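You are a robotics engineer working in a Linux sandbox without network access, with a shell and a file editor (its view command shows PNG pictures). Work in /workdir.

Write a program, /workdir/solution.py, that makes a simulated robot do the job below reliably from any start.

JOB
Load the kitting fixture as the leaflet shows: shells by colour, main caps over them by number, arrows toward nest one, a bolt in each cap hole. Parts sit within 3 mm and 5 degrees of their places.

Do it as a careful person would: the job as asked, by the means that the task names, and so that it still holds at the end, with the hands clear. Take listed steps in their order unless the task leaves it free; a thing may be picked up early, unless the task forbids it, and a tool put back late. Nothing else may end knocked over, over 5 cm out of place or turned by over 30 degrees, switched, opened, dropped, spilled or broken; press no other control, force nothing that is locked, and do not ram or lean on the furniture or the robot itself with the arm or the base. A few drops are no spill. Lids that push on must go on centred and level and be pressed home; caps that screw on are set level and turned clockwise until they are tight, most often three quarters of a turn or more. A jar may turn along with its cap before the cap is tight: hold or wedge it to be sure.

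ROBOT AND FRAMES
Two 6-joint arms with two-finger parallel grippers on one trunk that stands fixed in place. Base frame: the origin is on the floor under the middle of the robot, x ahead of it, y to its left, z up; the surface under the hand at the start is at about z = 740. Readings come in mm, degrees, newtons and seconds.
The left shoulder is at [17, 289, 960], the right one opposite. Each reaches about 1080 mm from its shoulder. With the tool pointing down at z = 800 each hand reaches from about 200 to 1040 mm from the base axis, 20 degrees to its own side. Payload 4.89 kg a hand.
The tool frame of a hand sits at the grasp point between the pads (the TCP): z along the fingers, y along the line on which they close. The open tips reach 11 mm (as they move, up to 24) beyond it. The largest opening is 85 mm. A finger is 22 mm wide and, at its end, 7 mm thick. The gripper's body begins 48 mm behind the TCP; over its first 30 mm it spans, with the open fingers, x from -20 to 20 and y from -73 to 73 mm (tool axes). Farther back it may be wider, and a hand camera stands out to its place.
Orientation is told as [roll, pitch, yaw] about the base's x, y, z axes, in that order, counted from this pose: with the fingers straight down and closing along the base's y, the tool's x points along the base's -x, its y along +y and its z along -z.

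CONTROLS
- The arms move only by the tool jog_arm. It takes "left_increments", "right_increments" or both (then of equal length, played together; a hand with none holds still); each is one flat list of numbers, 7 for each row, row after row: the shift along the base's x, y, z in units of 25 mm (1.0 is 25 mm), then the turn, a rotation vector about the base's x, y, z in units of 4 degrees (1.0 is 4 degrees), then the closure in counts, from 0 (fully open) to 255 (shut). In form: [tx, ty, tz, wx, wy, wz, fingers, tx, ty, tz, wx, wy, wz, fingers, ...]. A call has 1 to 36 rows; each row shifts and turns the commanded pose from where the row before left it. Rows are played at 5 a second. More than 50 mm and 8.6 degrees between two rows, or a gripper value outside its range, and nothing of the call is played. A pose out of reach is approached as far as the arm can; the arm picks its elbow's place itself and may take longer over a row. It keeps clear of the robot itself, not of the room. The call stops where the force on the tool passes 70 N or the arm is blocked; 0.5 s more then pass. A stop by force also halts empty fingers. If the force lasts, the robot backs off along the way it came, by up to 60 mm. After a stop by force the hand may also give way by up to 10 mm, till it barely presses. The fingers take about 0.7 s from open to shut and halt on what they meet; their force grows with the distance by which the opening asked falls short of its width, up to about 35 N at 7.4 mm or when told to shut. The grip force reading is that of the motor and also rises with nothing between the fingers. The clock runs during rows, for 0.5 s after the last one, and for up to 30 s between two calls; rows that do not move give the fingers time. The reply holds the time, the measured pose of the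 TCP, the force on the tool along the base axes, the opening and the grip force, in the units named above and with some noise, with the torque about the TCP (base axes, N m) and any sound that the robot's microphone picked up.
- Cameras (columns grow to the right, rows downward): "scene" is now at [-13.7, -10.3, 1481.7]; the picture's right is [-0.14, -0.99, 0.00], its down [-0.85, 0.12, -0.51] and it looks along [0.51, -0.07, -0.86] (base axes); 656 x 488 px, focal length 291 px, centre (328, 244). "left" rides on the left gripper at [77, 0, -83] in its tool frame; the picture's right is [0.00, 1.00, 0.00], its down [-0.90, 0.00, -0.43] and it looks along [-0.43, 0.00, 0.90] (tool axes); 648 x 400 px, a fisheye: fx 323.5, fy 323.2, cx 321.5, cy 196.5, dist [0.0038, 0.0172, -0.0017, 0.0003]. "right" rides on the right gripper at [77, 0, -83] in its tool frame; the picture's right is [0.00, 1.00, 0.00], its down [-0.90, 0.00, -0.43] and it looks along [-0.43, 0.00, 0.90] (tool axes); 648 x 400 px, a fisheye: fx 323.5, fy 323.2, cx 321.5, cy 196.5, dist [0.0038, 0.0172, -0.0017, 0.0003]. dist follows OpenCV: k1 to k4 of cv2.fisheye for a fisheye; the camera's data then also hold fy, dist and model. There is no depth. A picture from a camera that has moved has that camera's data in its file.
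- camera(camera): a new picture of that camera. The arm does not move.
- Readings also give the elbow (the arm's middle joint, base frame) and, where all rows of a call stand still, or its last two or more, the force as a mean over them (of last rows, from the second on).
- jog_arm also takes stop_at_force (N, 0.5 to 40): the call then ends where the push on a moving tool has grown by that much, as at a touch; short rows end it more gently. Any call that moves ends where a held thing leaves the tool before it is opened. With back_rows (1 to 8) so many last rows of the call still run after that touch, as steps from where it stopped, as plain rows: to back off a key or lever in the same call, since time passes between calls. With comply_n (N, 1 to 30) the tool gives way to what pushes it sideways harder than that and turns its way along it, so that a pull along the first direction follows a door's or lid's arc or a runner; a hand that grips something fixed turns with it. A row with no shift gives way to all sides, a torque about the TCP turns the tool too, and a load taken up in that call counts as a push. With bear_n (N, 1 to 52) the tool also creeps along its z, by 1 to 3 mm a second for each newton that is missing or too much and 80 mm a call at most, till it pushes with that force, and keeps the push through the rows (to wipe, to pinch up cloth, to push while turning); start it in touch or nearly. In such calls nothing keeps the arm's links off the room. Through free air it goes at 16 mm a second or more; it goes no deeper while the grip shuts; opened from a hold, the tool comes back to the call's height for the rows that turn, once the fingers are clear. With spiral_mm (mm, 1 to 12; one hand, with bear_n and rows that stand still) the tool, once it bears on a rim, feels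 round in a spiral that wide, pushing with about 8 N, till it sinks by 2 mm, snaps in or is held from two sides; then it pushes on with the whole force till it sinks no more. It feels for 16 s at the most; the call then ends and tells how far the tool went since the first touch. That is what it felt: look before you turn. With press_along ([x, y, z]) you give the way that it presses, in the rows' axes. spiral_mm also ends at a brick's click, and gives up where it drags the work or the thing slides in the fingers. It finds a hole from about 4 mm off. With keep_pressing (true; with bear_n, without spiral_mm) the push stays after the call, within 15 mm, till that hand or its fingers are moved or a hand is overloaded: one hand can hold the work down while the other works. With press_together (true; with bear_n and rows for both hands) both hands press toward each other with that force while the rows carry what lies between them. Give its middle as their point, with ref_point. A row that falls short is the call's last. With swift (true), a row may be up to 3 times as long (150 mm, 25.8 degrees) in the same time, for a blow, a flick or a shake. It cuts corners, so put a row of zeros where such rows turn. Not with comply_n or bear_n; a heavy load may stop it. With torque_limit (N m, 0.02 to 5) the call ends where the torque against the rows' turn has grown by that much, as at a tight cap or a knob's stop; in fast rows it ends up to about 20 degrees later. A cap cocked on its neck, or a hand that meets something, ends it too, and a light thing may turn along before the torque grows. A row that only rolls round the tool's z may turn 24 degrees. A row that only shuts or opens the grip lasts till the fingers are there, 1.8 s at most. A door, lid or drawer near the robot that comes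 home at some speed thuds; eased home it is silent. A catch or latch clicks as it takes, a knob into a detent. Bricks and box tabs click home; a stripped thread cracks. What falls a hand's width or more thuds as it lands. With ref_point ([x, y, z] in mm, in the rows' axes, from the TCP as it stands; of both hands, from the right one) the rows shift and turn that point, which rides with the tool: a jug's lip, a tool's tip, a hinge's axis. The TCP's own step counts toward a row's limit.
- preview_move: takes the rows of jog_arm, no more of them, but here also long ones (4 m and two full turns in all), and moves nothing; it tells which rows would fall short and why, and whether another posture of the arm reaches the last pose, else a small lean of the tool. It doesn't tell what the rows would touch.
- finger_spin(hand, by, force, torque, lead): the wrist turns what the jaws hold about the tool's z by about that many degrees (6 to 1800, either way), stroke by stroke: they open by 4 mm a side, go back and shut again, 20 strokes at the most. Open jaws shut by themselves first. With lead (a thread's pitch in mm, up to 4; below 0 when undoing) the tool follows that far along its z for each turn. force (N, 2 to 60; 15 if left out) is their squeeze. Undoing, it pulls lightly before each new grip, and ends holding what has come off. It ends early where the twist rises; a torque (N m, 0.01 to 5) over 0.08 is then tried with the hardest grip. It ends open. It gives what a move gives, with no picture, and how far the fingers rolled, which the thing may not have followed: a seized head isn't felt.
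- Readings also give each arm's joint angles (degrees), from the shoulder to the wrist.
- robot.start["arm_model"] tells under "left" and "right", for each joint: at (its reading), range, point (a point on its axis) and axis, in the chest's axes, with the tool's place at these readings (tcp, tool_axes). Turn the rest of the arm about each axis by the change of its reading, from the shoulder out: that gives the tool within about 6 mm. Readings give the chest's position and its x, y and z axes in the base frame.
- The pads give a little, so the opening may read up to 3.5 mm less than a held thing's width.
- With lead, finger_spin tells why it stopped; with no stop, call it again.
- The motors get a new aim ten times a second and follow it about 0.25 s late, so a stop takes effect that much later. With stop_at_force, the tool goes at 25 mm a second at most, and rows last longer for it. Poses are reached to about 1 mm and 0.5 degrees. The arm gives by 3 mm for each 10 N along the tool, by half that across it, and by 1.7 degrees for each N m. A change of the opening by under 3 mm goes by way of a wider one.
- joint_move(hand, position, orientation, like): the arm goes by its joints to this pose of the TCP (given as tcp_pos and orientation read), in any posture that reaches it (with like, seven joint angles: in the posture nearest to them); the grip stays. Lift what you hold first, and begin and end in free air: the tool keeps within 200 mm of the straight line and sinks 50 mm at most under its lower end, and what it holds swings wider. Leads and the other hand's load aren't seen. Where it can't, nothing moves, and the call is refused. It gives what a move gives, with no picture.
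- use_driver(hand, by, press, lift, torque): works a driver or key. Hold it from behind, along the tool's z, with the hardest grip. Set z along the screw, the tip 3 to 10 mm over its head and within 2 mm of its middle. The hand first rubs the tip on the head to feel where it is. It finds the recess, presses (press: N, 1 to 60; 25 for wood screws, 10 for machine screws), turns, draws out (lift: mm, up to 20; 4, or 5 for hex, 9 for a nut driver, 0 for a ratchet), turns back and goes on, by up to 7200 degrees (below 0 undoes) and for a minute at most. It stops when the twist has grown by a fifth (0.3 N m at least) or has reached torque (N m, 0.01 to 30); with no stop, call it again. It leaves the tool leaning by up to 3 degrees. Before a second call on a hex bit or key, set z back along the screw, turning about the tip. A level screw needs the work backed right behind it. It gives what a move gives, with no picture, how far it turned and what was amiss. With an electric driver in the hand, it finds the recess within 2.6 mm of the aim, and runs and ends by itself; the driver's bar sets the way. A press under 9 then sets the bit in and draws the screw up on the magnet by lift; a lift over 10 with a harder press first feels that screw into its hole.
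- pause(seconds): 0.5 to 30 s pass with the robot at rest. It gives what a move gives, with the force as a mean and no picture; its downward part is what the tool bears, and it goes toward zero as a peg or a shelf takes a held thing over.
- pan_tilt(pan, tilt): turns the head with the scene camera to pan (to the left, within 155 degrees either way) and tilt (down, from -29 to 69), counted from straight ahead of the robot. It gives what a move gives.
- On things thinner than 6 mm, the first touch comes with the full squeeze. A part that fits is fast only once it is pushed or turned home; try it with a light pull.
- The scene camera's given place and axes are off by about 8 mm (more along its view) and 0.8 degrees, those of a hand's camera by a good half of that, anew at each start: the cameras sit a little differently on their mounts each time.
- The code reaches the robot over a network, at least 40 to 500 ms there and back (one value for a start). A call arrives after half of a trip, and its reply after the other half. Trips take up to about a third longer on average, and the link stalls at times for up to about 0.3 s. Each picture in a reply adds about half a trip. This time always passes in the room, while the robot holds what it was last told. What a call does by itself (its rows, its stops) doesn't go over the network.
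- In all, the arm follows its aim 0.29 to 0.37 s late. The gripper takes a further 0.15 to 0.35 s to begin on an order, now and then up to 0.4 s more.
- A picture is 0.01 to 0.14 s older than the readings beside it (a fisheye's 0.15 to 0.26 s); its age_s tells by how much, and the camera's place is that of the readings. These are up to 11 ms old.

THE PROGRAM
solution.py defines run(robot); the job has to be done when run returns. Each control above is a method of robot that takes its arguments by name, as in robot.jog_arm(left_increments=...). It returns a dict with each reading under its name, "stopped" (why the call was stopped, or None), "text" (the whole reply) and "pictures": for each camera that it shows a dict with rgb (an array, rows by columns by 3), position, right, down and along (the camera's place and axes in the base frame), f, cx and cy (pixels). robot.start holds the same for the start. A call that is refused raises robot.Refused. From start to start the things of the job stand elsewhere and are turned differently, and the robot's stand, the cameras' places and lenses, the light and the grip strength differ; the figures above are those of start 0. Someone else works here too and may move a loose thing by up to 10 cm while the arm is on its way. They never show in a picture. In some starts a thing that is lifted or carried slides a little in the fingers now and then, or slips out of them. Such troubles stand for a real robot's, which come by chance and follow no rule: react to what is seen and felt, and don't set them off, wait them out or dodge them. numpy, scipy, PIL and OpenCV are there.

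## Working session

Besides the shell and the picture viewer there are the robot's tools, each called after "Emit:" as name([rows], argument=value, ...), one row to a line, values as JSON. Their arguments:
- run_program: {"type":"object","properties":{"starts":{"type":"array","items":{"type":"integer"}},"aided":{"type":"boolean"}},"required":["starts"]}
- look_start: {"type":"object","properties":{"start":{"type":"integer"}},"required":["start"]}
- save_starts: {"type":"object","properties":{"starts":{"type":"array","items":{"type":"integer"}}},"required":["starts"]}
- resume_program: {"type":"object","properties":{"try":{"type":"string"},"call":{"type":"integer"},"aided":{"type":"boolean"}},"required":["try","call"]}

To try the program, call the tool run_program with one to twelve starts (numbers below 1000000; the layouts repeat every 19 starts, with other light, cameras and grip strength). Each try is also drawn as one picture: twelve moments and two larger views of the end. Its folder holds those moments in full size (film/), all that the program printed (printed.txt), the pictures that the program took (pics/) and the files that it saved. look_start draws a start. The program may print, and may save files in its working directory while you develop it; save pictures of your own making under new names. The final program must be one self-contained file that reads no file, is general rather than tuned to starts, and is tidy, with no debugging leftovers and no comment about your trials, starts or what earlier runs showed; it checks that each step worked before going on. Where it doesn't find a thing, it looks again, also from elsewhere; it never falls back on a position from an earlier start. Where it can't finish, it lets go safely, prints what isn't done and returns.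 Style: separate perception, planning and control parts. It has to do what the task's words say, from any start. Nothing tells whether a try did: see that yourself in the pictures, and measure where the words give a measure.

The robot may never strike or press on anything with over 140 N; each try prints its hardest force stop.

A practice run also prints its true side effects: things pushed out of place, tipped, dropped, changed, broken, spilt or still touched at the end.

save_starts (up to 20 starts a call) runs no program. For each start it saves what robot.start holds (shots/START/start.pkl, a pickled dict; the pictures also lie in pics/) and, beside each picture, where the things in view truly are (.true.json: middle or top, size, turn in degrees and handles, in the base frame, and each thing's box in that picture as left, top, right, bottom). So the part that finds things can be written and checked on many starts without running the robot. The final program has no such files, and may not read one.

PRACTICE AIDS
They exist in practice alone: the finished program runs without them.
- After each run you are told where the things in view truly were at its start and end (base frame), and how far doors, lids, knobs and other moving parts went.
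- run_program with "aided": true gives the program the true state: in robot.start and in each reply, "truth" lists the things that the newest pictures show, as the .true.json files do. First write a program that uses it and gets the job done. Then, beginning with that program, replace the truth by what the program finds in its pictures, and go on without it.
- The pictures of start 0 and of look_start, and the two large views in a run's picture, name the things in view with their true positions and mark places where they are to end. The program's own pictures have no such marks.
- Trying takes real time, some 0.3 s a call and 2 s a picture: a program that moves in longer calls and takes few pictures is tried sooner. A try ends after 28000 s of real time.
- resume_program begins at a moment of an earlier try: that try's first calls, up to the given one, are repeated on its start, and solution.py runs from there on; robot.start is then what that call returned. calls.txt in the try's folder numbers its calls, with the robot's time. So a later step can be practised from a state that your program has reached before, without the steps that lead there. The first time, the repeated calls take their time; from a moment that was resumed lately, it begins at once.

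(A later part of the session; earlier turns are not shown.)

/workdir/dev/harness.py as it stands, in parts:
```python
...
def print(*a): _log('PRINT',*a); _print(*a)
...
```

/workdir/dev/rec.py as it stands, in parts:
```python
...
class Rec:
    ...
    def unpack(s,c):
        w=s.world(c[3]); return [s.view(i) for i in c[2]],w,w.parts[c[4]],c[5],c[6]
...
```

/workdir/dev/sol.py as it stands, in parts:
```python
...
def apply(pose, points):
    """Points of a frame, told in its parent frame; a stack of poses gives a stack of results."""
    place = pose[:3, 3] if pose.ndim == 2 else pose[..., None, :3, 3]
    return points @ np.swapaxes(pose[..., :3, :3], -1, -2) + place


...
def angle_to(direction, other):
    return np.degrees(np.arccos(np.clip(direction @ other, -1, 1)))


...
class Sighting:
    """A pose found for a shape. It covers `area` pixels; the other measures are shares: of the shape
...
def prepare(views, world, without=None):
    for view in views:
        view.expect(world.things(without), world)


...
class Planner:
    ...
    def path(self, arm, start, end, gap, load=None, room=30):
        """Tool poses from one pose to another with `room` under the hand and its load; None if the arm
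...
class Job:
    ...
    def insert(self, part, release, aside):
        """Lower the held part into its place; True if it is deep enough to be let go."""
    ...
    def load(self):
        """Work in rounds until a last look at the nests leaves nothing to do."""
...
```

```bash
cd /workdir; export OMP_NUM_THREADS=1 OPENBLAS_NUM_THREADS=1; python - <<'EOF'
import pickle,numpy as np
np.set_printoptions(precision=1,suppress=True)
for f in ('d','c'):
  C=pickle.load(open(f'/tmp/{f}0.pkl','rb'))+pickle.load(open(f'/tmp/{f}1.pkl','rb')); C.sort(key=lambda c:c['j'])
  def likely(s): return s['area']>100 and s['suits']>min(.6,.82-s['traced']/2)
  good=lambda s:likely(s) and s['adds']>-.15 and s['traced']+.25*s['adds']>.44
  merit=lambda s:s['area']**.5*(s['adds']+2*(s['traced']-.4))
  F=lambda s:'%s t%.0f s%.2f a%.2f e%.2f n%d sh%.2f m%.1f'%(s['m'],s['tilt'],s['suits'],s['adds'],s['traced'],s['area'],s['shown'],merit(s))
  rows=[]
  for c in C:
    b=max([s for s in c['cands'] if good(s)],key=merit,default=None)
    if b: rows.append((merit(b),c['run'],c['views'][0],len(c['views']),c['kind'],c['within'],'TRUE' if b['true'] else 'near' if b['near'] else 'false' if c['truth'] else '?',F(b)))
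  for r in sorted(rows)[:22]: print(*r[1:])
  print()
EOF
cat > /tmp/q12.py <<'EOF'
import sys; sys.path.insert(0,'/workdir/dev')
from rec import *
for run in ('017_start28','017_start30'):
    r=Rec(run)
    for c in r.calls:
        if c[1]=='find_fallen' and c[6] is not None and c[3]['parts'][c[4]][0]=='bolt':
            vs,w,p,args,T=r.unpack(c); prepare(vs,w,p); s=Sighting(vs,p.shape,T)
            print(run,c[2],args[1],'%s t%.0f s%.2f a%.2f e%.2f n%d sh%.2f m%.1f'%(apply(T,p.shape.middle).round(),angle_to(T[:3,2],Z),s.suits,s.adds,s.traced,s.area,s.shown,s.area**.5*(s.adds+2*(s.traced-.4))))
EOF
python /tmp/q12.py
```

```text
016_start23 588 4 bolt 150 ? [ 516.3 -131.8  808.3] t131 s0.92 a0.04 e0.52 n872 sh0.14 m8.4
014_start7 161 3 bolt 260 TRUE [492.1  49.9 820.8] t0 s0.94 a-0.05 e0.51 n3646 sh0.81 m10.3
014_start6 132 3 bolt 260 ? [ 491.3 -191.8  821. ] t1 s0.97 a-0.00 e0.52 n3241 sh0.81 m13.8
014_start8 130 3 bolt 260 TRUE [491.7  92.2 820.8] t1 s0.92 a-0.07 e0.56 n3761 sh0.81 m15.4
015_start16 430 3 bolt 260 TRUE [ 527.1 -144.1  820.6] t0 s0.92 a0.01 e0.53 n3866 sh0.81 m16.3
014_start4 138 3 bolt 260 ? [ 541.2 -236.   820.8] t0 s0.94 a0.15 e0.66 n3294 sh0.81 m38.1
014_start4 106 3 bolt 260 TRUE [541.2 135.  821. ] t0 s0.93 a0.15 e0.67 n3296 sh0.81 m39.9
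014_start4 130 3 bolt 60 ? [ 540.8 -143.3  821.2] t0 s0.90 a0.04 e0.61 n8172 sh0.87 m41.0
014_start8 150 3 bolt 60 TRUE [492.3  -0.8 821. ] t0 s0.89 a0.02 e0.62 n8244 sh0.85 m41.6
016_start25 397 3 bolt 260 TRUE [500.8 114.3 799.6] t20 s0.93 a0.25 e0.63 n3789 sh0.97 m43.2
014_start8 90 3 bolt 260 TRUE [ 531.7 -236.8  766.4] t59 s0.88 a0.33 e0.71 n2393 sh0.76 m46.2
014_start7 153 3 bolt 60 TRUE [492.  142.8 820.8] t1 s0.79 a0.04 e0.62 n10078 sh0.89 m47.8
013_start0 101 3 bolt 60 TRUE [ 536.7 -416.6  794.5] t1 s0.85 a0.41 e0.46 n8668 sh0.93 m48.3
015_start11 208 3 bolt 260 TRUE [733.7 -19.8 748.1] t87 s0.95 a0.64 e0.57 n2647 sh1.00 m51.0
016_start21 245 5 bolt 60 TRUE [ 449.  -105.4  801.3] t0 s0.90 a0.20 e0.55 n10684 sh0.98 m52.4
015_start9 455 6 bolt 2000 TRUE [611.7 -91.8 763.2] t86 s0.99 a0.58 e0.80 n1427 sh0.53 m52.4
015_start16 381 3 bolt 260 TRUE [ 534.7 -264.2  797.9] t25 s0.93 a0.35 e0.67 n3686 sh0.94 m53.6
016_start20 163 3 bolt 260 TRUE [ 560.6 -254.8  748.4] t85 s0.96 a0.65 e0.58 n2886 sh1.00 m54.5
015_start11 287 3 bolt 260 ? [ 421.4 -340.6  748.2] t86 s0.84 a0.49 e0.86 n1521 sh0.68 m54.6
014_start6 129 3 bolt 60 ? [ 491.5 -285.7  821.1] t0 s0.89 a0.24 e0.62 n6740 sh0.84 m54.8
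015_start9 177 6 bolt 2000 TRUE [632.8  -5.  762.8] t86 s0.99 a0.67 e0.87 n1264 sh0.48 m57.0
016_start24 254 3 bolt 260 TRUE [ 525.6 -367.8  794.8] t0 s0.85 a0.38 e0.73 n3145 sh0.91 m58.0

016_start25 110 3 shell 260 ? [462.5  88.4 792.3] t158 s0.96 a0.02 e0.44 n3102 sh1.00 m6.2
012_start0 72 3 shell 60 ? [ 549.7 -277.1  762.5] t100 s0.94 a0.05 e0.51 n938 sh0.21 m8.1
012_start0 69 3 shell 260 false [455.2  31.5 766.2] t140 s0.98 a-0.01 e0.64 n482 sh0.20 m10.3
012_start0 82 3 shell 60 false [ 418.  -185.4  768.2] t140 s0.98 a0.06 e0.47 n2708 sh0.44 m10.6
016_start25 166 5 shell 60 ? [466.1 -92.8 780.6] t165 s0.93 a0.06 e0.44 n6659 sh0.74 m11.5
012_start3 73 3 shell 60 ? [520.    8.5 765.4] t179 s0.91 a0.05 e0.48 n3393 sh0.48 m12.6
016_start25 602 6 shell 2000 TRUE [ 384.9 -278.7  749.4] t90 s0.68 a-0.01 e0.57 n1627 sh0.66 m13.3
016_start25 437 6 shell 2000 TRUE [ 373.4 -295.2  749.3] t90 s0.71 a-0.04 e0.57 n1878 sh0.84 m13.3
016_start25 636 3 shell 260 false [ 537.2 -231.1  785.4] t164 s1.00 a0.29 e0.42 n1755 sh0.62 m13.4
012_start5 71 3 shell 260 false [549.4  59.4 805.6] t144 s0.90 a-0.05 e0.61 n1473 sh0.44 m14.0
016_start25 75 5 shell 60 ? [455.5 -90.8 765.9] t162 s0.96 a0.08 e0.47 n6154 sh0.78 m16.7
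012_start3 70 3 shell 260 false [548.7 116.1 806.6] t144 s0.91 a-0.05 e0.66 n1421 sh0.44 m17.9
012_start0 66 3 shell 60 ? [ 422.8 -299.5  764.1] t157 s0.98 a0.12 e0.54 n2217 sh0.37 m18.3
012_start0 63 3 shell 260 ? [440.5 -57.2 766.6] t128 s1.00 a0.04 e0.68 n908 sh0.37 m18.3
016_start25 103 3 shell 260 TRUE [ 388.1 -315.3  749.5] t90 s0.70 a-0.01 e0.61 n2055 sh1.00 m18.6
016_start26 93 3 shell 260 TRUE [553.3   4.6 765. ] t97 s0.73 a0.11 e0.58 n1949 sh0.79 m21.1
016_start25 120 6 shell 2000 TRUE [ 388.2 -314.9  748.2] t97 s0.76 a0.07 e0.65 n1533 sh0.63 m22.0
016_start25 89 3 shell 260 TRUE [ 340.5 -252.9  749.7] t90 s0.69 a-0.02 e0.66 n1924 sh1.00 m22.1
012_start3 79 3 shell 60 ? [523.2   5.6 771.4] t157 s0.95 a0.07 e0.60 n2281 sh0.36 m22.2
016_start25 722 3 shell 260 TRUE [ 382.3 -287.5  749.7] t90 s0.65 a-0.01 e0.69 n1675 sh1.00 m23.6
016_start23 660 6 shell 2000 TRUE [ 371.5 -172.4  749.5] t90 s0.67 a0.05 e0.69 n1738 sh0.61 m25.9
016_start25 74 3 shell 260 TRUE [ 348.2 -264.1  749.8] t90 s0.71 a0.05 e0.65 n2213 sh1.00 m26.1

017_start28 [159, 160, 161] 260 [ 465. -423.  795.] t0 s0.90 a0.45 e0.78 n3282 sh0.92 m69.3
017_start28 [161, 159, 162, 163, 164] 60 [ 465. -423.  795.] t1 s0.91 a0.48 e0.71 n11446 sh0.94 m118.2
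017_start28 [181, 182, 183, 184, 185, 186] 2000 [ 622. -249.  790.] t92 s0.95 a0.16 e0.55 n474 sh0.19 m9.9
017_start28 [181, 182, 187, 188, 189] 60 [ 604. -244.  782.] t133 s0.96 a0.07 e0.51 n1211 sh0.18 m9.9
017_start28 [199, 200, 201, 202] 150 [ 664. -135.  799.] t119 s0.95 a0.22 e0.52 n1587 sh0.19 m18.6
017_start28 [212, 213, 214, 215, 216, 217, 218, 219, 220, 221, 222, 223] 2000 [ 623. -152.  788.] t92 s0.95 a0.13 e0.42 n1027 sh0.17 m5.6
017_start28 [232, 233, 234, 235, 236, 237] 2000 [ 622. -249.  792.] t89 s0.95 a0.19 e0.57 n486 sh0.19 m11.7
017_start28 [232, 233, 238, 239, 240] 60 [ 623. -243.  792.] t96 s0.93 a0.08 e0.43 n2202 sh0.26 m6.4
017_start28 [255, 256, 257] 260 [ 501. -288.  749.] t87 s0.90 a0.58 e0.90 n2744 sh1.00 m82.5
017_start28 [257, 256, 258, 259, 260] 60 [ 501. -288.  749.] t86 s0.91 a0.59 e0.84 n10280 sh1.00 m149.3
017_start28 [285, 286, 287, 288, 289, 290] 2000 [ 621. -252.  791.] t96 s0.87 a0.05 e0.44 n553 sh0.22 m3.2
017_start28 [285, 286, 291, 292, 293] 60 [ 636. -211.  765.] t135 s0.90 a-0.06 e0.63 n1248 sh0.22 m14.1
017_start30 [132, 133, 134] 260 [ 646. -105.  763.] t86 s0.92 a0.41 e0.80 n2567 sh0.93 m61.1
017_start30 [133, 132, 135, 136, 137] 60 [ 646. -105.  763.] t86 s0.94 a0.48 e0.78 n7051 sh0.95 m103.3
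017_start30 [138, 139, 140] 260 [486. -90. 748.] t86 s0.92 a0.59 e0.84 n2425 sh1.00 m72.1
017_start30 [139, 140, 141, 142, 143] 60 [486. -90. 749.] t86 s0.93 a0.61 e0.83 n8540 sh1.00 m136.1
017_start30 [158, 159, 160] 260 [691.  56. 777.] t102 s0.93 a0.05 e0.50 n353 sh0.16 m4.6
017_start30 [158, 159] 60 [690.  52. 784.] t101 s0.82 a-0.04 e0.50 n589 sh0.33 m3.8
017_start30 [179, 180, 181] 260 [658. 123. 793.] t100 s0.90 a0.04 e0.43 n2039 sh0.66 m4.8
017_start30 [210, 211, 212, 213] 150 [613.  37. 799.] t84 s0.93 a-0.03 e0.73 n358 sh0.04 m11.7
017_start30 [216, 217, 218, 219, 220, 221] 2000 [ 752. -251.  787.] t1 s0.89 a0.13 e0.88 n1116 sh0.49 m36.5
017_start30 [218, 219, 222, 223, 224] 60 [ 752. -251.  787.] t0 s0.91 a0.38 e0.86 n8666 sh1.00 m120.7
```

```bash
cd /workdir; ls; wc -l src/*.py; ls dev runs
```

```text
dev
pics
runs
shots
solution.py
src
src_013
src_014
src_015
src_016
src_017
start0
v
   109 src/p0_head.py
   470 src/p1_models.py
   374 src/p2_perception.py
   364 src/p3_recognition.py
   396 src/p4_planning.py
   151 src/p5_control.py
   585 src/p6_job.py
  2449 total
dev:
ba.py
base.py
build.py
cal0.pkl
cam.py
drop.py
e1.py
e2.py
e3.py
e4.py
e5.py
e6.py
e7.py
ev.sh
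fallen.pkl
g1.py
g2.py
g3.py
g4.py
g5.py
g6.py
g7.py
h1.py
h10.py
h11.py
h12.py
h2.py
h3.py
h4.py
h5.py
h6.py
h7.py
h8.py
h9.py
harness.py
i1.py
i2.py
i3.py
i4.py
inhand.pkl
j1.py
j2.py
j3.py
j4.py
j5.py
j6.py
j7.py
j8.py
k1.py
k2.py
k3.py
k4.py
k5.py
m0_left.npy
mh.py
mont.py
mv.py
ov.py
rec.py
sol.py
sub.py
t1.py
t2.py
t3.py
vis.py

runs:
002_start0
003_start0
004_start0
005_start0
006_start0
007_start0
008_start0
009_start1
009_start2
009_start3
009_start4
009_start5
009_start6
010_start0
011_start0
011_start3
011_start5
012_start0
012_start3
012_start5
013_start0
013_start3
013_start5
014_start1
014_start2
014_start4
014_start6
014_start7
014_start8
015_start10
015_start11
015_start12
015_start13
015_start14
015_start15
015_start16
015_start17
015_start18
015_start19
015_start22
015_start9
016_start20
016_start21
016_start23
016_start24
016_start25
016_start26
017_start27
017_start28
017_start29
017_start30
017_start31
017_start32
```

```bash
cd /workdir; cat src/p0_head.py src/p1_models.py
```

```text
"""Load the main-cap kitting fixture: five shells by colour, five caps by number, ten bolts.

The file has five parts: geometry, models, perception, planning and control; the job at its
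end ties them together. Lengths are in mm, angles in degrees, forces in N. A pose is a 4 x 4
matrix, in the base frame unless it is said otherwise.
"""
from contextlib import suppress
from functools import cache, cached_property
from itertools import cycle, islice, product

import cv2
import numpy as np
from numpy.lib.stride_tricks import sliding_window_view
from scipy.ndimage import gaussian_filter1d
from scipy.optimize import linear_sum_assignment
from scipy.sparse.csgraph import dijkstra
from scipy.spatial import cKDTree
from scipy.spatial.transform import Rotation

# ======================================================================================
# Geometry
# ======================================================================================

X, Y, Z = np.eye(3)
FINGERS_DOWN = np.diag([-1.0, 1.0, -1.0])


def unit(vectors):
    return vectors / (np.linalg.norm(vectors, axis=-1, keepdims=True) + 1e-12)


def turn(rotation_vectors):
    """Rotation matrices from rotation vectors in degrees."""
    vectors = np.asarray(rotation_vectors, float)
    return Rotation.from_rotvec(vectors.reshape(-1, 3), degrees=True).as_matrix().reshape(vectors.shape + (3,))


def turn_of(axes):
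    """Rotation vectors in degrees from rotation matrices."""
    return Rotation.from_matrix(axes).as_rotvec(degrees=True)


def swing(start, end):
    """The smallest rotation that takes one direction to another."""
    axis = np.cross(start, end)
    angle = np.degrees(np.arctan2(np.linalg.norm(axis), start @ end))
    if np.linalg.norm(axis) < 1e-6:
        axis = np.cross(start, np.eye(3)[np.argmin(np.abs(start))])
    return turn(unit(axis) * angle)


def frame(place=(0, 0, 0), axes=np.eye(3)):
    """A pose, or a stack of poses, from places and axes."""
    place, axes = np.asarray(place, float), np.asarray(axes, float)
    pose = np.zeros(np.broadcast_shapes(place.shape[:-1], axes.shape[:-2]) + (4, 4))
    pose[..., :3, :3], pose[..., :3, 3], pose[..., 3, 3] = axes, place, 1
    return pose


def nudge(six):
    """The pose given by a shift and a rotation vector."""
    return frame(six[..., :3], turn(six[..., 3:]))


def shifted(pose, by):
    return frame(pose[..., :3, 3] + by, pose[..., :3, :3])


def inverse(pose):
    return np.linalg.inv(pose)


def apply(pose, points):
    """Points of a frame, told in its parent frame; a stack of poses gives a stack of results."""
    place = pose[:3, 3] if pose.ndim == 2 else pose[..., None, :3, 3]
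    return points @ np.swapaxes(pose[..., :3, :3], -1, -2) + place


def apart(first, second):
    """Distance and angle between two poses."""
    step = inverse(first) @ second
    return np.linalg.norm(step[:3, 3]), np.linalg.norm(turn_of(step[:3, :3]))


def angle_to(direction, other):
    return np.degrees(np.arccos(np.clip(direction @ other, -1, 1)))


def heading(direction):
    return np.degrees(np.arctan2(direction[..., 1], direction[..., 0]))


def wrapped(angle):
    return (angle + 180) % 360 - 180


def arc(radius, start, end, corners):
    angles = np.radians(np.linspace(start, end, corners))
    return radius * np.c_[np.cos(angles), np.sin(angles)]


def ring(radius, corners):
    return arc(radius, 0, 360, corners + 1)[:-1]


def rectangle(left, right, low, high):
    return np.array([(left, low), (right, low), (right, high), (left, high)], float)


# ======================================================================================
# Models: what the things measure and look like
# ======================================================================================

RED, GREEN, BLUE, YELLOW, TINTED, WHITE, BEIGE, BLACK, GREY, METAL, MIRROR, BENCH, DARK, ANY = range(14)
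COLOUR_NAMES = {RED: "red", GREEN: "green", BLUE: "blue", YELLOW: "yellow"}

BENCH_Z = 740.0
PLATE_TOP = 14.0
NEST_FLOOR = 34.0
NEST_Y = (186.0, 93.0, 0.0, -93.0, -186.0)
HOLE_X = 43.0
HOLE_TOP = 48.8
CROWN_TOP = 59.2
RACK_FLOOR = 8.0
RACK_TOP = 43.0
RACK_HOLES = [(x, y) for y in (27.5, -27.5) for x in (-110, -55, 0, 55, 110)]
ON_EDGE = frame(axes=np.array([X, Z, -Y]).T)


class Face:
    """A flat polygon, counter-clockwise from outside.

    For each side, `beyond` holds the normal of the next face where that has the same look, so
    that the side shows only in outline; None marks a side that always shows.
    """

    def __init__(self, corners, look, beyond=None):
        self.corners, self.look = corners, look
        self.following = np.roll(corners, -1, axis=0)
        self.normal = unit(np.cross(corners, self.following).sum(0))
        self.beyond = [-self.normal if n is None else n for n in beyond or [None] * len(corners)]

    def area_samples(self, step):
        along = unit(self.following[0] - self.corners[0])
        basis = np.array([along, np.cross(self.normal, along)])
        flat = (self.corners - self.corners[0]) @ basis.T
        low, size = flat.min(0), np.ptp(flat, axis=0)
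        counts = np.ceil(size / step).astype(int)
        grid = low + (np.indices(counts).reshape(2, -1).T + 0.5) * size / counts
        inside = np.zeros(len(grid), bool)
        for (u0, v0), (u1, v1) in zip(flat, np.roll(flat, -1, axis=0)):
            if v0 != v1:
                crossing = u0 + (grid[:, 1] - v0) * (u1 - u0) / (v1 - v0)
                inside ^= ((v0 > grid[:, 1]) != (v1 > grid[:, 1])) & (grid[:, 0] < crossing)
        points = self.corners[0] + grid[inside] @ basis
        return np.c_[points, np.tile([*self.normal, np.prod(size / counts), self.look], (len(points), 1))]

    def outline(self, step):
        """The corners with points between them, for a lens that bends straight lines."""
        counts = np.ceil(np.linalg.norm(self.following - self.corners, axis=1) / step).astype(int)
        return np.vstack([np.linspace(*side, endpoint=False) for side in zip(self.corners, self.following, counts)])

    def edge_samples(self, step):
        rows = []
        for start, end, beyond in zip(self.corners, self.following, self.beyond):
            length = np.linalg.norm(end - start)
            count = int(np.ceil(length / step))
            points = start + np.outer((np.arange(count) + 0.5) / count, end - start)
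            shared = [*unit(end - start), *self.normal, *beyond, length / count, self.look]
            rows.append(np.c_[points, np.tile(shared, (count, 1))])
        return np.vstack(rows)


def sticker(outline, look, pose):
    """One face in the x-y plane of a pose."""
    return [Face(apply(pose, np.c_[outline, np.zeros(len(outline))]), look)]


def prism(outline, low, high, look, pose=frame(), wall_looks=None, ends=(True, True)):
    """The faces of a counter-clockwise outline drawn out along the z of a pose."""
    count = len(outline)
    looks = wall_looks or [look] * count
    bottom, top = (apply(pose, np.c_[outline, np.full(count, z)]) for z in (low, high))
    up = pose[:3, 2]
    sides = np.roll(bottom, -1, axis=0) - bottom
    walls = unit(np.cross(sides, up))
    faces = []
    for i in range(count):
        before, after = i - 1, (i + 1) % count
        beyond = [-up if looks[i] == look else None, None, up if looks[i] == look else None, None]
        for slot, other, bend in ((1, after, sides[after] @ walls[i]), (3, before, sides[i] @ walls[before])):
            if looks[other] == looks[i]:
                beyond[slot] = walls[other] if bend < 0 else walls[i]
        faces.append(Face(np.array([bottom[i], bottom[after], top[after], top[i]]), looks[i], beyond))
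    if ends[0]:
        faces.append(Face(bottom[::-1], look, list(np.roll(walls[::-1], -1, axis=0))))
    if ends[1]:
        faces.append(Face(top, look, list(walls)))
    return faces


def block(left, right, near, far, low, high, look):
    return prism(rectangle(left, right, near, far), low, high, look)


def rounded(left, right, near, far, radius):
    centres = rectangle(left + radius, right - radius, near + radius, far - radius)
    return np.vstack([centre + arc(radius, 180 + 90 * i, 270 + 90 * i, 3) for i, centre in enumerate(centres)])


class Shape:
    """A rigid thing, sampled into points on its faces and points on its edges.

    Its poses leave open by which of the `spins` it is turned about its z.
    """

    def __init__(self, body, stickers=(), step=2.0, spins=(0,)):
        self.spins = frame(axes=turn(np.outer(spins, Z)))
        area = np.vstack([face.area_samples(step) for face in body])
        marked = np.zeros(len(area), bool)
        if stickers:
            marks = np.vstack([face.area_samples(step) for face in stickers])
            area = area[cKDTree(marks[:, :3]).query(area[:, :3])[0] > 0.9 * step]
            marked = np.r_[np.zeros(len(area), bool), np.ones(len(marks), bool)]
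            area = np.vstack([area, marks])
        self.points, self.normals, self.areas = area[:, :3], area[:, 3:6], area[:, 6]
        self.looks = area[:, 7].astype(int)
        self.telling = np.where(marked | (self.looks < TINTED), 3.0, 1.0)
        self.faces = [*body, *stickers]
        outlines = [face.outline(12) for face in self.faces]
        self.outlines, self.starts = np.vstack(outlines), np.cumsum([0, *map(len, outlines)])
        self.planes = np.array([(*face.normal, -face.normal @ face.corners[0]) for face in self.faces])
        edges = np.vstack([face.edge_samples(step) for face in self.faces])
        self.edge_points, self.edge_ways, self.edge_normals, self.edge_beyond = np.split(edges[:, :12], 4, axis=1)
        self.edge_lengths, self.edge_looks = edges[:, 12], edges[:, 13].astype(int)
        corners = np.vstack([face.corners for face in body])
        self.corners = np.unique(corners.round(2), axis=0)
        self.middle = (corners.min(0) + corners.max(0)) / 2
        self.radius = np.linalg.norm(corners - self.middle, axis=1).max()
        outline = np.unique(self.edge_points.round(1), axis=0)
        self.solid = np.vstack([self.points, outline])

    def probes(self, count):
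        """Evenly drawn indices of face points, and the weight that each stands for."""
        total = np.cumsum(self.areas * self.telling)
        jitter = np.random.default_rng(count).random(count)
        return np.searchsorted(total, (np.arange(count) + jitter) / count * total[-1]), total[-1] / count


def shell_shape(colour):
    """Origin on the axis of the arch, x along its chord, z toward its crown."""
    outside = np.vstack([arc(26.5, 0, 33, 4)[:-1], arc(26.5, 33, 147, 13), arc(26.5, 147, 180, 4)[1:]])
    outline = np.vstack([outside, arc(24, 180, 0, 13)])
    looks = [colour if 3 <= i < 15 else MIRROR for i in range(len(outline))]
    return Shape(prism(outline, -9.5, 9.5, METAL, ON_EDGE, looks), step=1.5)


def on_crown(angle, radius):
    """A pose on a cap's crown, with z along the outward normal."""
    return frame(axes=turn(angle * Y)) @ frame(radius * Z)


# The numbers on a cap, two on its crown and one on each flank; each reads upward along its x.
CAP_LABELS = [on_crown(side * 13.7, CROWN_TOP + 0.2) for side in (-1, 1)] + [
    frame((0, side * 10.45, 45.7), np.array([Z, side * X, side * Y]).T) for side in (-1, 1)]
CAP_ARROW = np.array([(-2.2, -10), (2.2, -10), (2.2, -1.3), (7, -1.3), (0, 9.7), (-7, -1.3), (-2.2, -1.3)])


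def cap_shape():
    """Origin in the middle of the parting face, x through the holes, y along the arrow."""
    outline = np.vstack([arc(58.8, 57.6, 122.4, 9), arc(31.6, 179, 1, 13)])
    bridge = prism(outline, -10.05, 10.05, GREY, ON_EDGE, [METAL] * 8 + [GREY] * 14)
    rim = prism(np.vstack([arc(33.6, 0, 180, 13), arc(27.05, 180, 0, 13)]), -12, 12, METAL, ON_EDGE)
    body = bridge[:8] + bridge[-2:] + rim[2:10] + rim[12:]
    stickers = sticker(CAP_ARROW, YELLOW, frame(CROWN_TOP * Z))
    for side, top, flank in zip((-1, 1), CAP_LABELS[:2], CAP_LABELS[2:]):
        boss = frame(side * HOLE_X * X)
        walls = prism(rounded(-12.9, 12.9, -12, 12, 4.3), 0, 46.7, METAL, boss, [GREY] * 12)
        body += [face for face in walls if face.normal[0] * side > -0.9]
        body += sticker(ring(11.2, 16), METAL, shifted(boss, HOLE_TOP * Z))
        stickers += sticker(ring(5.6, 12), BLACK, shifted(boss, HOLE_TOP * Z))
        stickers += sticker(rectangle(-5.9, 5.9, -7.35, 7.35), WHITE, top)
        stickers += sticker(rectangle(-7.55, 7.55, -9.15, 9.15), WHITE, flank)
    return Shape(body, stickers)


def bolt_shape():
    """Origin at the tip, z toward the head."""
    thread = prism(ring(4.65, 12), 1, 30, DARK)
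    shank = prism(ring(4.35, 12), 30, 80.9, BLACK, ends=(False, False))
    flange = prism(ring(10.2, 18), 80.9, 83.2, BLACK)
    head = prism(ring(8.4, 6), 83.2, 92.5, DARK, ends=(False, True))
    return Shape(thread + shank + flange + head, step=1.5, spins=range(0, 60, 10))


PATCH_PLACES = [np.array([-85, y - 15, PLATE_TOP + 1]) for y in NEST_Y]
LABEL_PLACES = [np.array([-85, y + 15, PLATE_TOP + 1]) for y in NEST_Y]
FIELD = rectangle(-11, 11, -13, 13)


def patches_shape(colours):
    return Shape([sticker(FIELD, colour, frame(place))[0] for colour, place in zip(colours, PATCH_PLACES)])


def fixture_shape(colours):
    """Origin on the bench under the middle nest, x along the nests, y toward nest one."""
    body = prism(rounded(-100, 90, -246, 246, 8), 0, PLATE_TOP, BEIGE, ends=(False, True))
    stickers = []
    for y, colour, patch, label in zip(NEST_Y, colours, PATCH_PLACES, LABEL_PLACES):
        body += block(-68, 68, y - 28, y + 28, PLATE_TOP, NEST_FLOOR, BLACK)
        body += prism(arc(24, 0, 180, 11), -8.3, 8.3, METAL, frame((0, y, NEST_FLOOR)) @ ON_EDGE)
        for way in (-1, 1):
            body += block(*sorted((way * 57, way * 66)), y - 22, y + 22, NEST_FLOOR, NEST_FLOOR + 14, METAL)
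            for side in (-1, 1):
                cheek = sorted((y + side * 12.5, y + side * 22))
                body += block(*sorted((way * 38, way * 57)), *cheek, NEST_FLOOR, NEST_FLOOR + 14, METAL)
                lug = sorted((y + side * 12.3, y + side * 15))
                body += block(*sorted((way * 20, way * 26)), *lug, NEST_FLOOR, NEST_FLOOR + 6, METAL)
        stickers += sticker(FIELD, colour, frame(patch)) + sticker(FIELD, WHITE, frame(label))
    shape = Shape(body, stickers)
    beside = np.abs(shape.points[:, 1, None] - np.array(NEST_Y)).min(1) > 28
    covered = ~beside & (np.abs(shape.points[:, 0]) < 68) & (np.abs(shape.points[:, 2] - PLATE_TOP) < 0.1)
    shape.areas[covered] = 0
    return shape


def rack_shape():
    """Origin on the bench under its middle, x along its rows."""
    foot = prism(rounded(-150, 150, -52, 52, 8), 0, RACK_FLOOR, BEIGE, ends=(False, True))
    holes = [sticker(ring(5.5, 12), BLACK, frame((x, y, RACK_TOP + 0.1)))[0] for x, y in RACK_HOLES]
    shape = Shape(foot + prism(rectangle(-128, 128, -44, 44), RACK_FLOOR, RACK_TOP, BLUE, ends=(False, True)), holes)
    under = (np.abs(shape.points[:, :2]) < (128, 44)).all(1) & (shape.looks == BEIGE)
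    shape.areas[under] = 0
    return shape


def leaflet_shape():
    """The leaning board on its stand. Origin in the middle of its foot, x toward its back."""
    outline = np.array([(0, 0), (195, 0), (156, 264), (152, 264)], float)
    return Shape(prism(outline, -212, 212, WHITE, ON_EDGE), step=3.0)


def finger_reach(gap):
    """How far the finger tips stand beyond the TCP at an opening."""
    return np.interp(gap, (20, 35, 52, 85), (24.2, 23.0, 20.6, 11.0))


@cache
def gripper_shape(gap):
    """The fingers and palm at an opening, as the hand's own camera sees them; in the tool frame."""
    tip, inner = finger_reach(gap), gap / 2
    body = block(-20, 20, -36, 36, -80, -50, ANY)
    for way in (90, 270):
        side = frame(axes=turn(way * Z)) @ ON_EDGE
        backing = [(inner + 7, tip - 44), (inner + 14, tip - 44), (inner + 14, tip - 11), (inner + 7, tip - 4)]
        elbow = min(inner + 50, 75)
        knuckle = [(inner + 2, tip - 46), (14, -50), (14, -72), (elbow, -72), (elbow, -60),
                   (inner + 32, tip - 42), (inner + 14, tip - 35), (inner + 3, tip - 37.5)]
        link = [(12, -72), (inner + 16, tip - 52), (inner + 1, tip - 42), (6, -60)]
        body += prism(rectangle(inner, inner + 7, tip - 37.5, tip), -11, 11, ANY, side)
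        body += prism(np.array(backing), -8, 8, ANY, side) + prism(np.array(knuckle), -11, 11, ANY, side)
        body += prism(np.array(link), -19, 19, ANY, side)
    return Shape(body, step=20)


def box_points(left, right, near, far, low, high, step):
    """Points on the surface of a box."""
    sides = [np.linspace(a, b, int(np.ceil((b - a) / step)) + 1) for a, b in ((left, right), (near, far), (low, high))]
    points = np.stack(np.meshgrid(*sides), -1).reshape(-1, 3)
    return points[np.isclose(points, (left, near, low)).any(1) | np.isclose(points, (right, far, high)).any(1)]


HAND_BOXES = [(-42, 42, -42, 42, -190, -78), (42, 94, -28, 28, -130, -72), (-54, -42, -20, 20, -150, -76),
              (-60, 60, -60, 60, -300, -190)]
HAND_POINTS = np.vstack([box_points(*box, 16) for box in HAND_BOXES])


@cache
def hand_points(*gaps):
    """Points on the whole hand, with its fingers at each of the openings; in the tool frame."""
    points = [HAND_POINTS]
    for gap in gaps:
        tip, inner = finger_reach(gap), gap / 2
        finger = np.vstack([box_points(-11, 11, inner, inner + 7, tip - 36, tip, 6),
                            box_points(-8, 8, inner + 7, inner + 14, tip - 40, tip - 7, 8),
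                            box_points(-18, 18, inner + 2, inner + 33, -60, tip - 41, 12),
                            box_points(-20, 20, 0, min(inner + 56, 75), -100, -58, 16)])
        points += [finger, finger * (1, -1, 1)]
    return np.vstack(points)


class Kind:
    """What all parts of one kind share.

    stages: the ways to lie on the bench, each one turn of the hand farther from upright than the
    one before; spins: turns about z that change nothing; entry: how far over its seat it is still
    free; may_fall: how far over its seat, and over the bench, it may be let go; push: the force
    that is enough to bring it home; play: how far it is apt to shift and turn between the pads,
    along and about the tool's axes.
    """

    def __init__(self, stages, spins, entry, may_fall, push, play):
        self.stages = [turn(np.array(stage)) for stage in stages]
        self.rests, self.spins = np.concatenate(self.stages), frame(axes=turn(np.outer(spins, Z)))
        self.entry, self.may_fall, self.push, self.play = entry, may_fall, push, np.array(play)


SHELL = Kind([[0 * X], [90 * X, -90 * X], [180 * X]], (0, 180), 14, (0, 14), 6, (3, 0.4, 3, 0.7, 8, 0.7))
CAP = Kind([[0 * X], [90 * Y, -90 * Y], [90 * X, -90 * X, 168 * Y, -168 * Y]], (0,), 19, (0, 3), 12,
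           (3, 0.4, 3, 0.7, 8, 0.7))
BOLT = Kind([[86.3 * Y]], range(0, 360, 30), HOLE_TOP + 5, (22, 4), 6, (3, 0.4, 3, 5, 12, 5))


class Part:
    """A loose thing. Its label is a shell's colour or a cap's number; its pose is None while it is
    lost or in a hand, and `last_seen` is where it was. `laid_at` lists where it has been put down,
    `misses` the poses from which the hand has worked on it in vain since it was last held."""

    def __init__(self, kind, shape, label=None):
        self.kind, self.shape, self.label = kind, shape, label
        self.pose = self.last_seen = None
        self.attempts, self.laid_at, self.misses = 0, [], []
        self.in_the_way = False

    def __str__(self):
        if self.kind is SHELL:
            return f"{COLOUR_NAMES[self.label]} shell"
        return f"cap {self.label}" if self.kind is CAP else "bolt"

    @property
    def lies_flat(self):
        return abs(apply(self.pose, self.shape.corners)[:, 2].min() - BENCH_Z) < 0.001

    def was_missed_from(self, tool):
        return any(distance < 12 and angle < 20 for distance, angle in (apart(tool, old) for old in self.misses))

    def lose(self, near=None):
        self.last_seen, self.pose = apply(self.pose, self.shape.middle) if near is None else near, None


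class Terrain:
    """The height of whatever stands on the bench, on a grid."""

    CELL, CORNER, SIZE = 2.0, (0.0, -960.0), (600, 960)

    def __init__(self, heights):
        self.heights, self.grown = heights, {0: heights}

    @classmethod
    def cells(cls, points):
        return tuple(np.clip((points[..., i] - cls.CORNER[i]) / cls.CELL, 0, cls.SIZE[i] - 1).astype(np.int16)
                     for i in (0, 1))

    @classmethod
    def places(cls):
        return (np.moveaxis(np.indices(cls.SIZE), 0, -1) + 0.5) * cls.CELL + cls.CORNER

    def with_things(self, things):
        heights = self.heights.copy()
        for shape, pose, _ in things:
            points = apply(pose, shape.solid)
            np.maximum.at(heights, self.cells(points), points[:, 2].astype(np.float32))
        return Terrain(cv2.morphologyEx(heights, cv2.MORPH_CLOSE, np.ones((3, 3), np.uint8)))

    def at(self, points, margin=0):
        """The greatest height within a margin of each point, or the least for a margin below zero."""
        if margin not in self.grown:
            disc = cv2.getStructuringElement(cv2.MORPH_ELLIPSE, (2 * round(abs(margin) / self.CELL) + 1,) * 2)
            self.grown[margin] = (cv2.dilate if margin > 0 else cv2.erode)(self.heights, disc)
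        return self.grown[margin][self.cells(points)]

    def clearance(self, poses, points, margin):
        """How far a body could sink at each pose before it touches."""
        if poses.ndim == 3 and len(poses) > 200:
            return np.concatenate([self.clearance(some, points, margin) for some in np.array_split(poses, 2)])
        placed = apply(poses.astype(np.float32), points.astype(np.float32))
        return (placed[..., 2] - self.at(placed, margin)).min(-1)

    def share_in_sight(self, eye, points):
        """The share of some points that can be seen from a place."""
        rays = points + np.arange(8, 130, 3)[:, None, None] * unit(eye - points)
        return np.mean((rays[..., 2] > self.at(rays) - 2).all(0))


class World:
    """What is known of the bench: the fixed things, the parts, and where the parts belong."""

    WORK_DEPTH = 380

    def __init__(self):
        self.fixed = {}
        self.parts, self.colours, self.digits = [], [], []
        self.inland = np.full(Terrain.SIZE, np.inf, np.float32)
        self.ground = Terrain(np.full(Terrain.SIZE, BENCH_Z, np.float32))

    @property
    def fixture(self):
        return self.fixed["fixture"][1]

    def set_bench(self, corners):
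        """Keep the bench's outline; behind the work area stand stock and the back wall."""
        mask = np.zeros(Terrain.SIZE, np.uint8)
        cv2.fillConvexPoly(mask, np.int32(Terrain.cells(corners)).T[:, ::-1].copy(), 1)
        behind = (Terrain.places() - self.fixture[:2, 3]) @ self.fixture[:2, 0] - self.WORK_DEPTH
        mask[behind > 0] = 0
        self.inland = cv2.distanceTransform(mask, cv2.DIST_L2, 3) * Terrain.CELL
        heights = BENCH_Z + 140 * (behind > 0) + 900 * (behind > 110)
        self.ground = Terrain(heights.astype(np.float32)).with_things(self.fixed.values())

    def from_edge(self, points):
        """How far points lie inside the bench's outline."""
        return self.inland[Terrain.cells(points)]

    def loose(self, without=None):
        return [(p.shape, p.pose, None) for p in self.parts if p is not without and p.pose is not None]

    def things(self, without=None):
        return [*self.fixed.values(), *self.loose(without)]

    def terrain(self, without=None):
        return self.ground.with_things(self.loose(without))

    def of_kind(self, kind):
        return [part for part in self.parts if part.kind is kind]

    def nest(self, index):
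        return self.fixture @ frame((0, NEST_Y[index], NEST_FLOOR))

    def holes(self):
        """The seats of the bolts in the caps that are in place, the far row first."""
        caps = sorted((cap for cap in self.of_kind(CAP) if self.is_seated(cap)), key=lambda cap: cap.label)
        mouths = [apply(cap.pose, (x, 0, HOLE_TOP)) for x in (HOLE_X, -HOLE_X) for cap in caps]
        return [frame((x, y, BENCH_Z + NEST_FLOOR), self.fixture[:3, :3]) for x, y, _ in mouths]

    def in_nest(self, index):
        parts = [part for part in self.parts if part.pose is not None]
        return [part for part in parts if np.all(np.abs((inverse(self.nest(index)) @ part.pose)[:2, 3]) < (60, 30))]

    def is_over_fixture(self, point):
        return np.all(np.abs(apply(inverse(self.fixture), point)[:2]) < (100, 250))

    def rack_holes(self):
        return [self.fixed["rack"][1] @ frame((x, y, RACK_FLOOR)) for x, y in RACK_HOLES]

    def seats(self, part):
        """All places where a part would be right."""
        if part.kind is SHELL:
            return [self.nest(i) for i, colour in enumerate(self.colours) if colour == part.label]
        if part.kind is CAP:
            return [self.nest(part.label - 1)] if part.label else []
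        return self.holes()

    def ready_seats(self, part):
        """The seats that a part may go to now; a cap has to wait for the shell under it."""
        if part.kind is CAP and not any(p.kind is SHELL and self.is_seated(p) for p in self.in_nest(part.label - 1)):
            return []
        return [] if part.in_the_way else self.seats(part)

    def vacant(self, seats, part):
        others = [p.pose[:3, 3] for p in self.of_kind(part.kind) if p is not part and p.pose is not None]
        return [seat for seat in seats if all(np.linalg.norm(seat[:3, 3] - other) > 12 for other in others)]

    def seat_taken_by(self, part):
        return None if part.pose is None else next((seat for seat in self.seats(part) if sits_at(part, seat)), None)

    def is_seated(self, part):
        return self.seat_taken_by(part) is not None


def sits_at(part, seat):
    """Whether a part is in a seat, with room to spare on the 3 mm and 5 degrees that are allowed."""
    offset = inverse(seat) @ part.pose
    if part.kind is BOLT:
        entry = apply(offset, HOLE_TOP * Z) - HOLE_TOP * Z
        return np.linalg.norm(entry) < 3.5 and angle_to(offset[:3, 2], Z) < 6
    turned = min(apart(spin, offset)[1] for spin in part.kind.spins)
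    return np.linalg.norm(apply(offset, part.shape.middle) - part.shape.middle) < 2.4 and turned < 4
```

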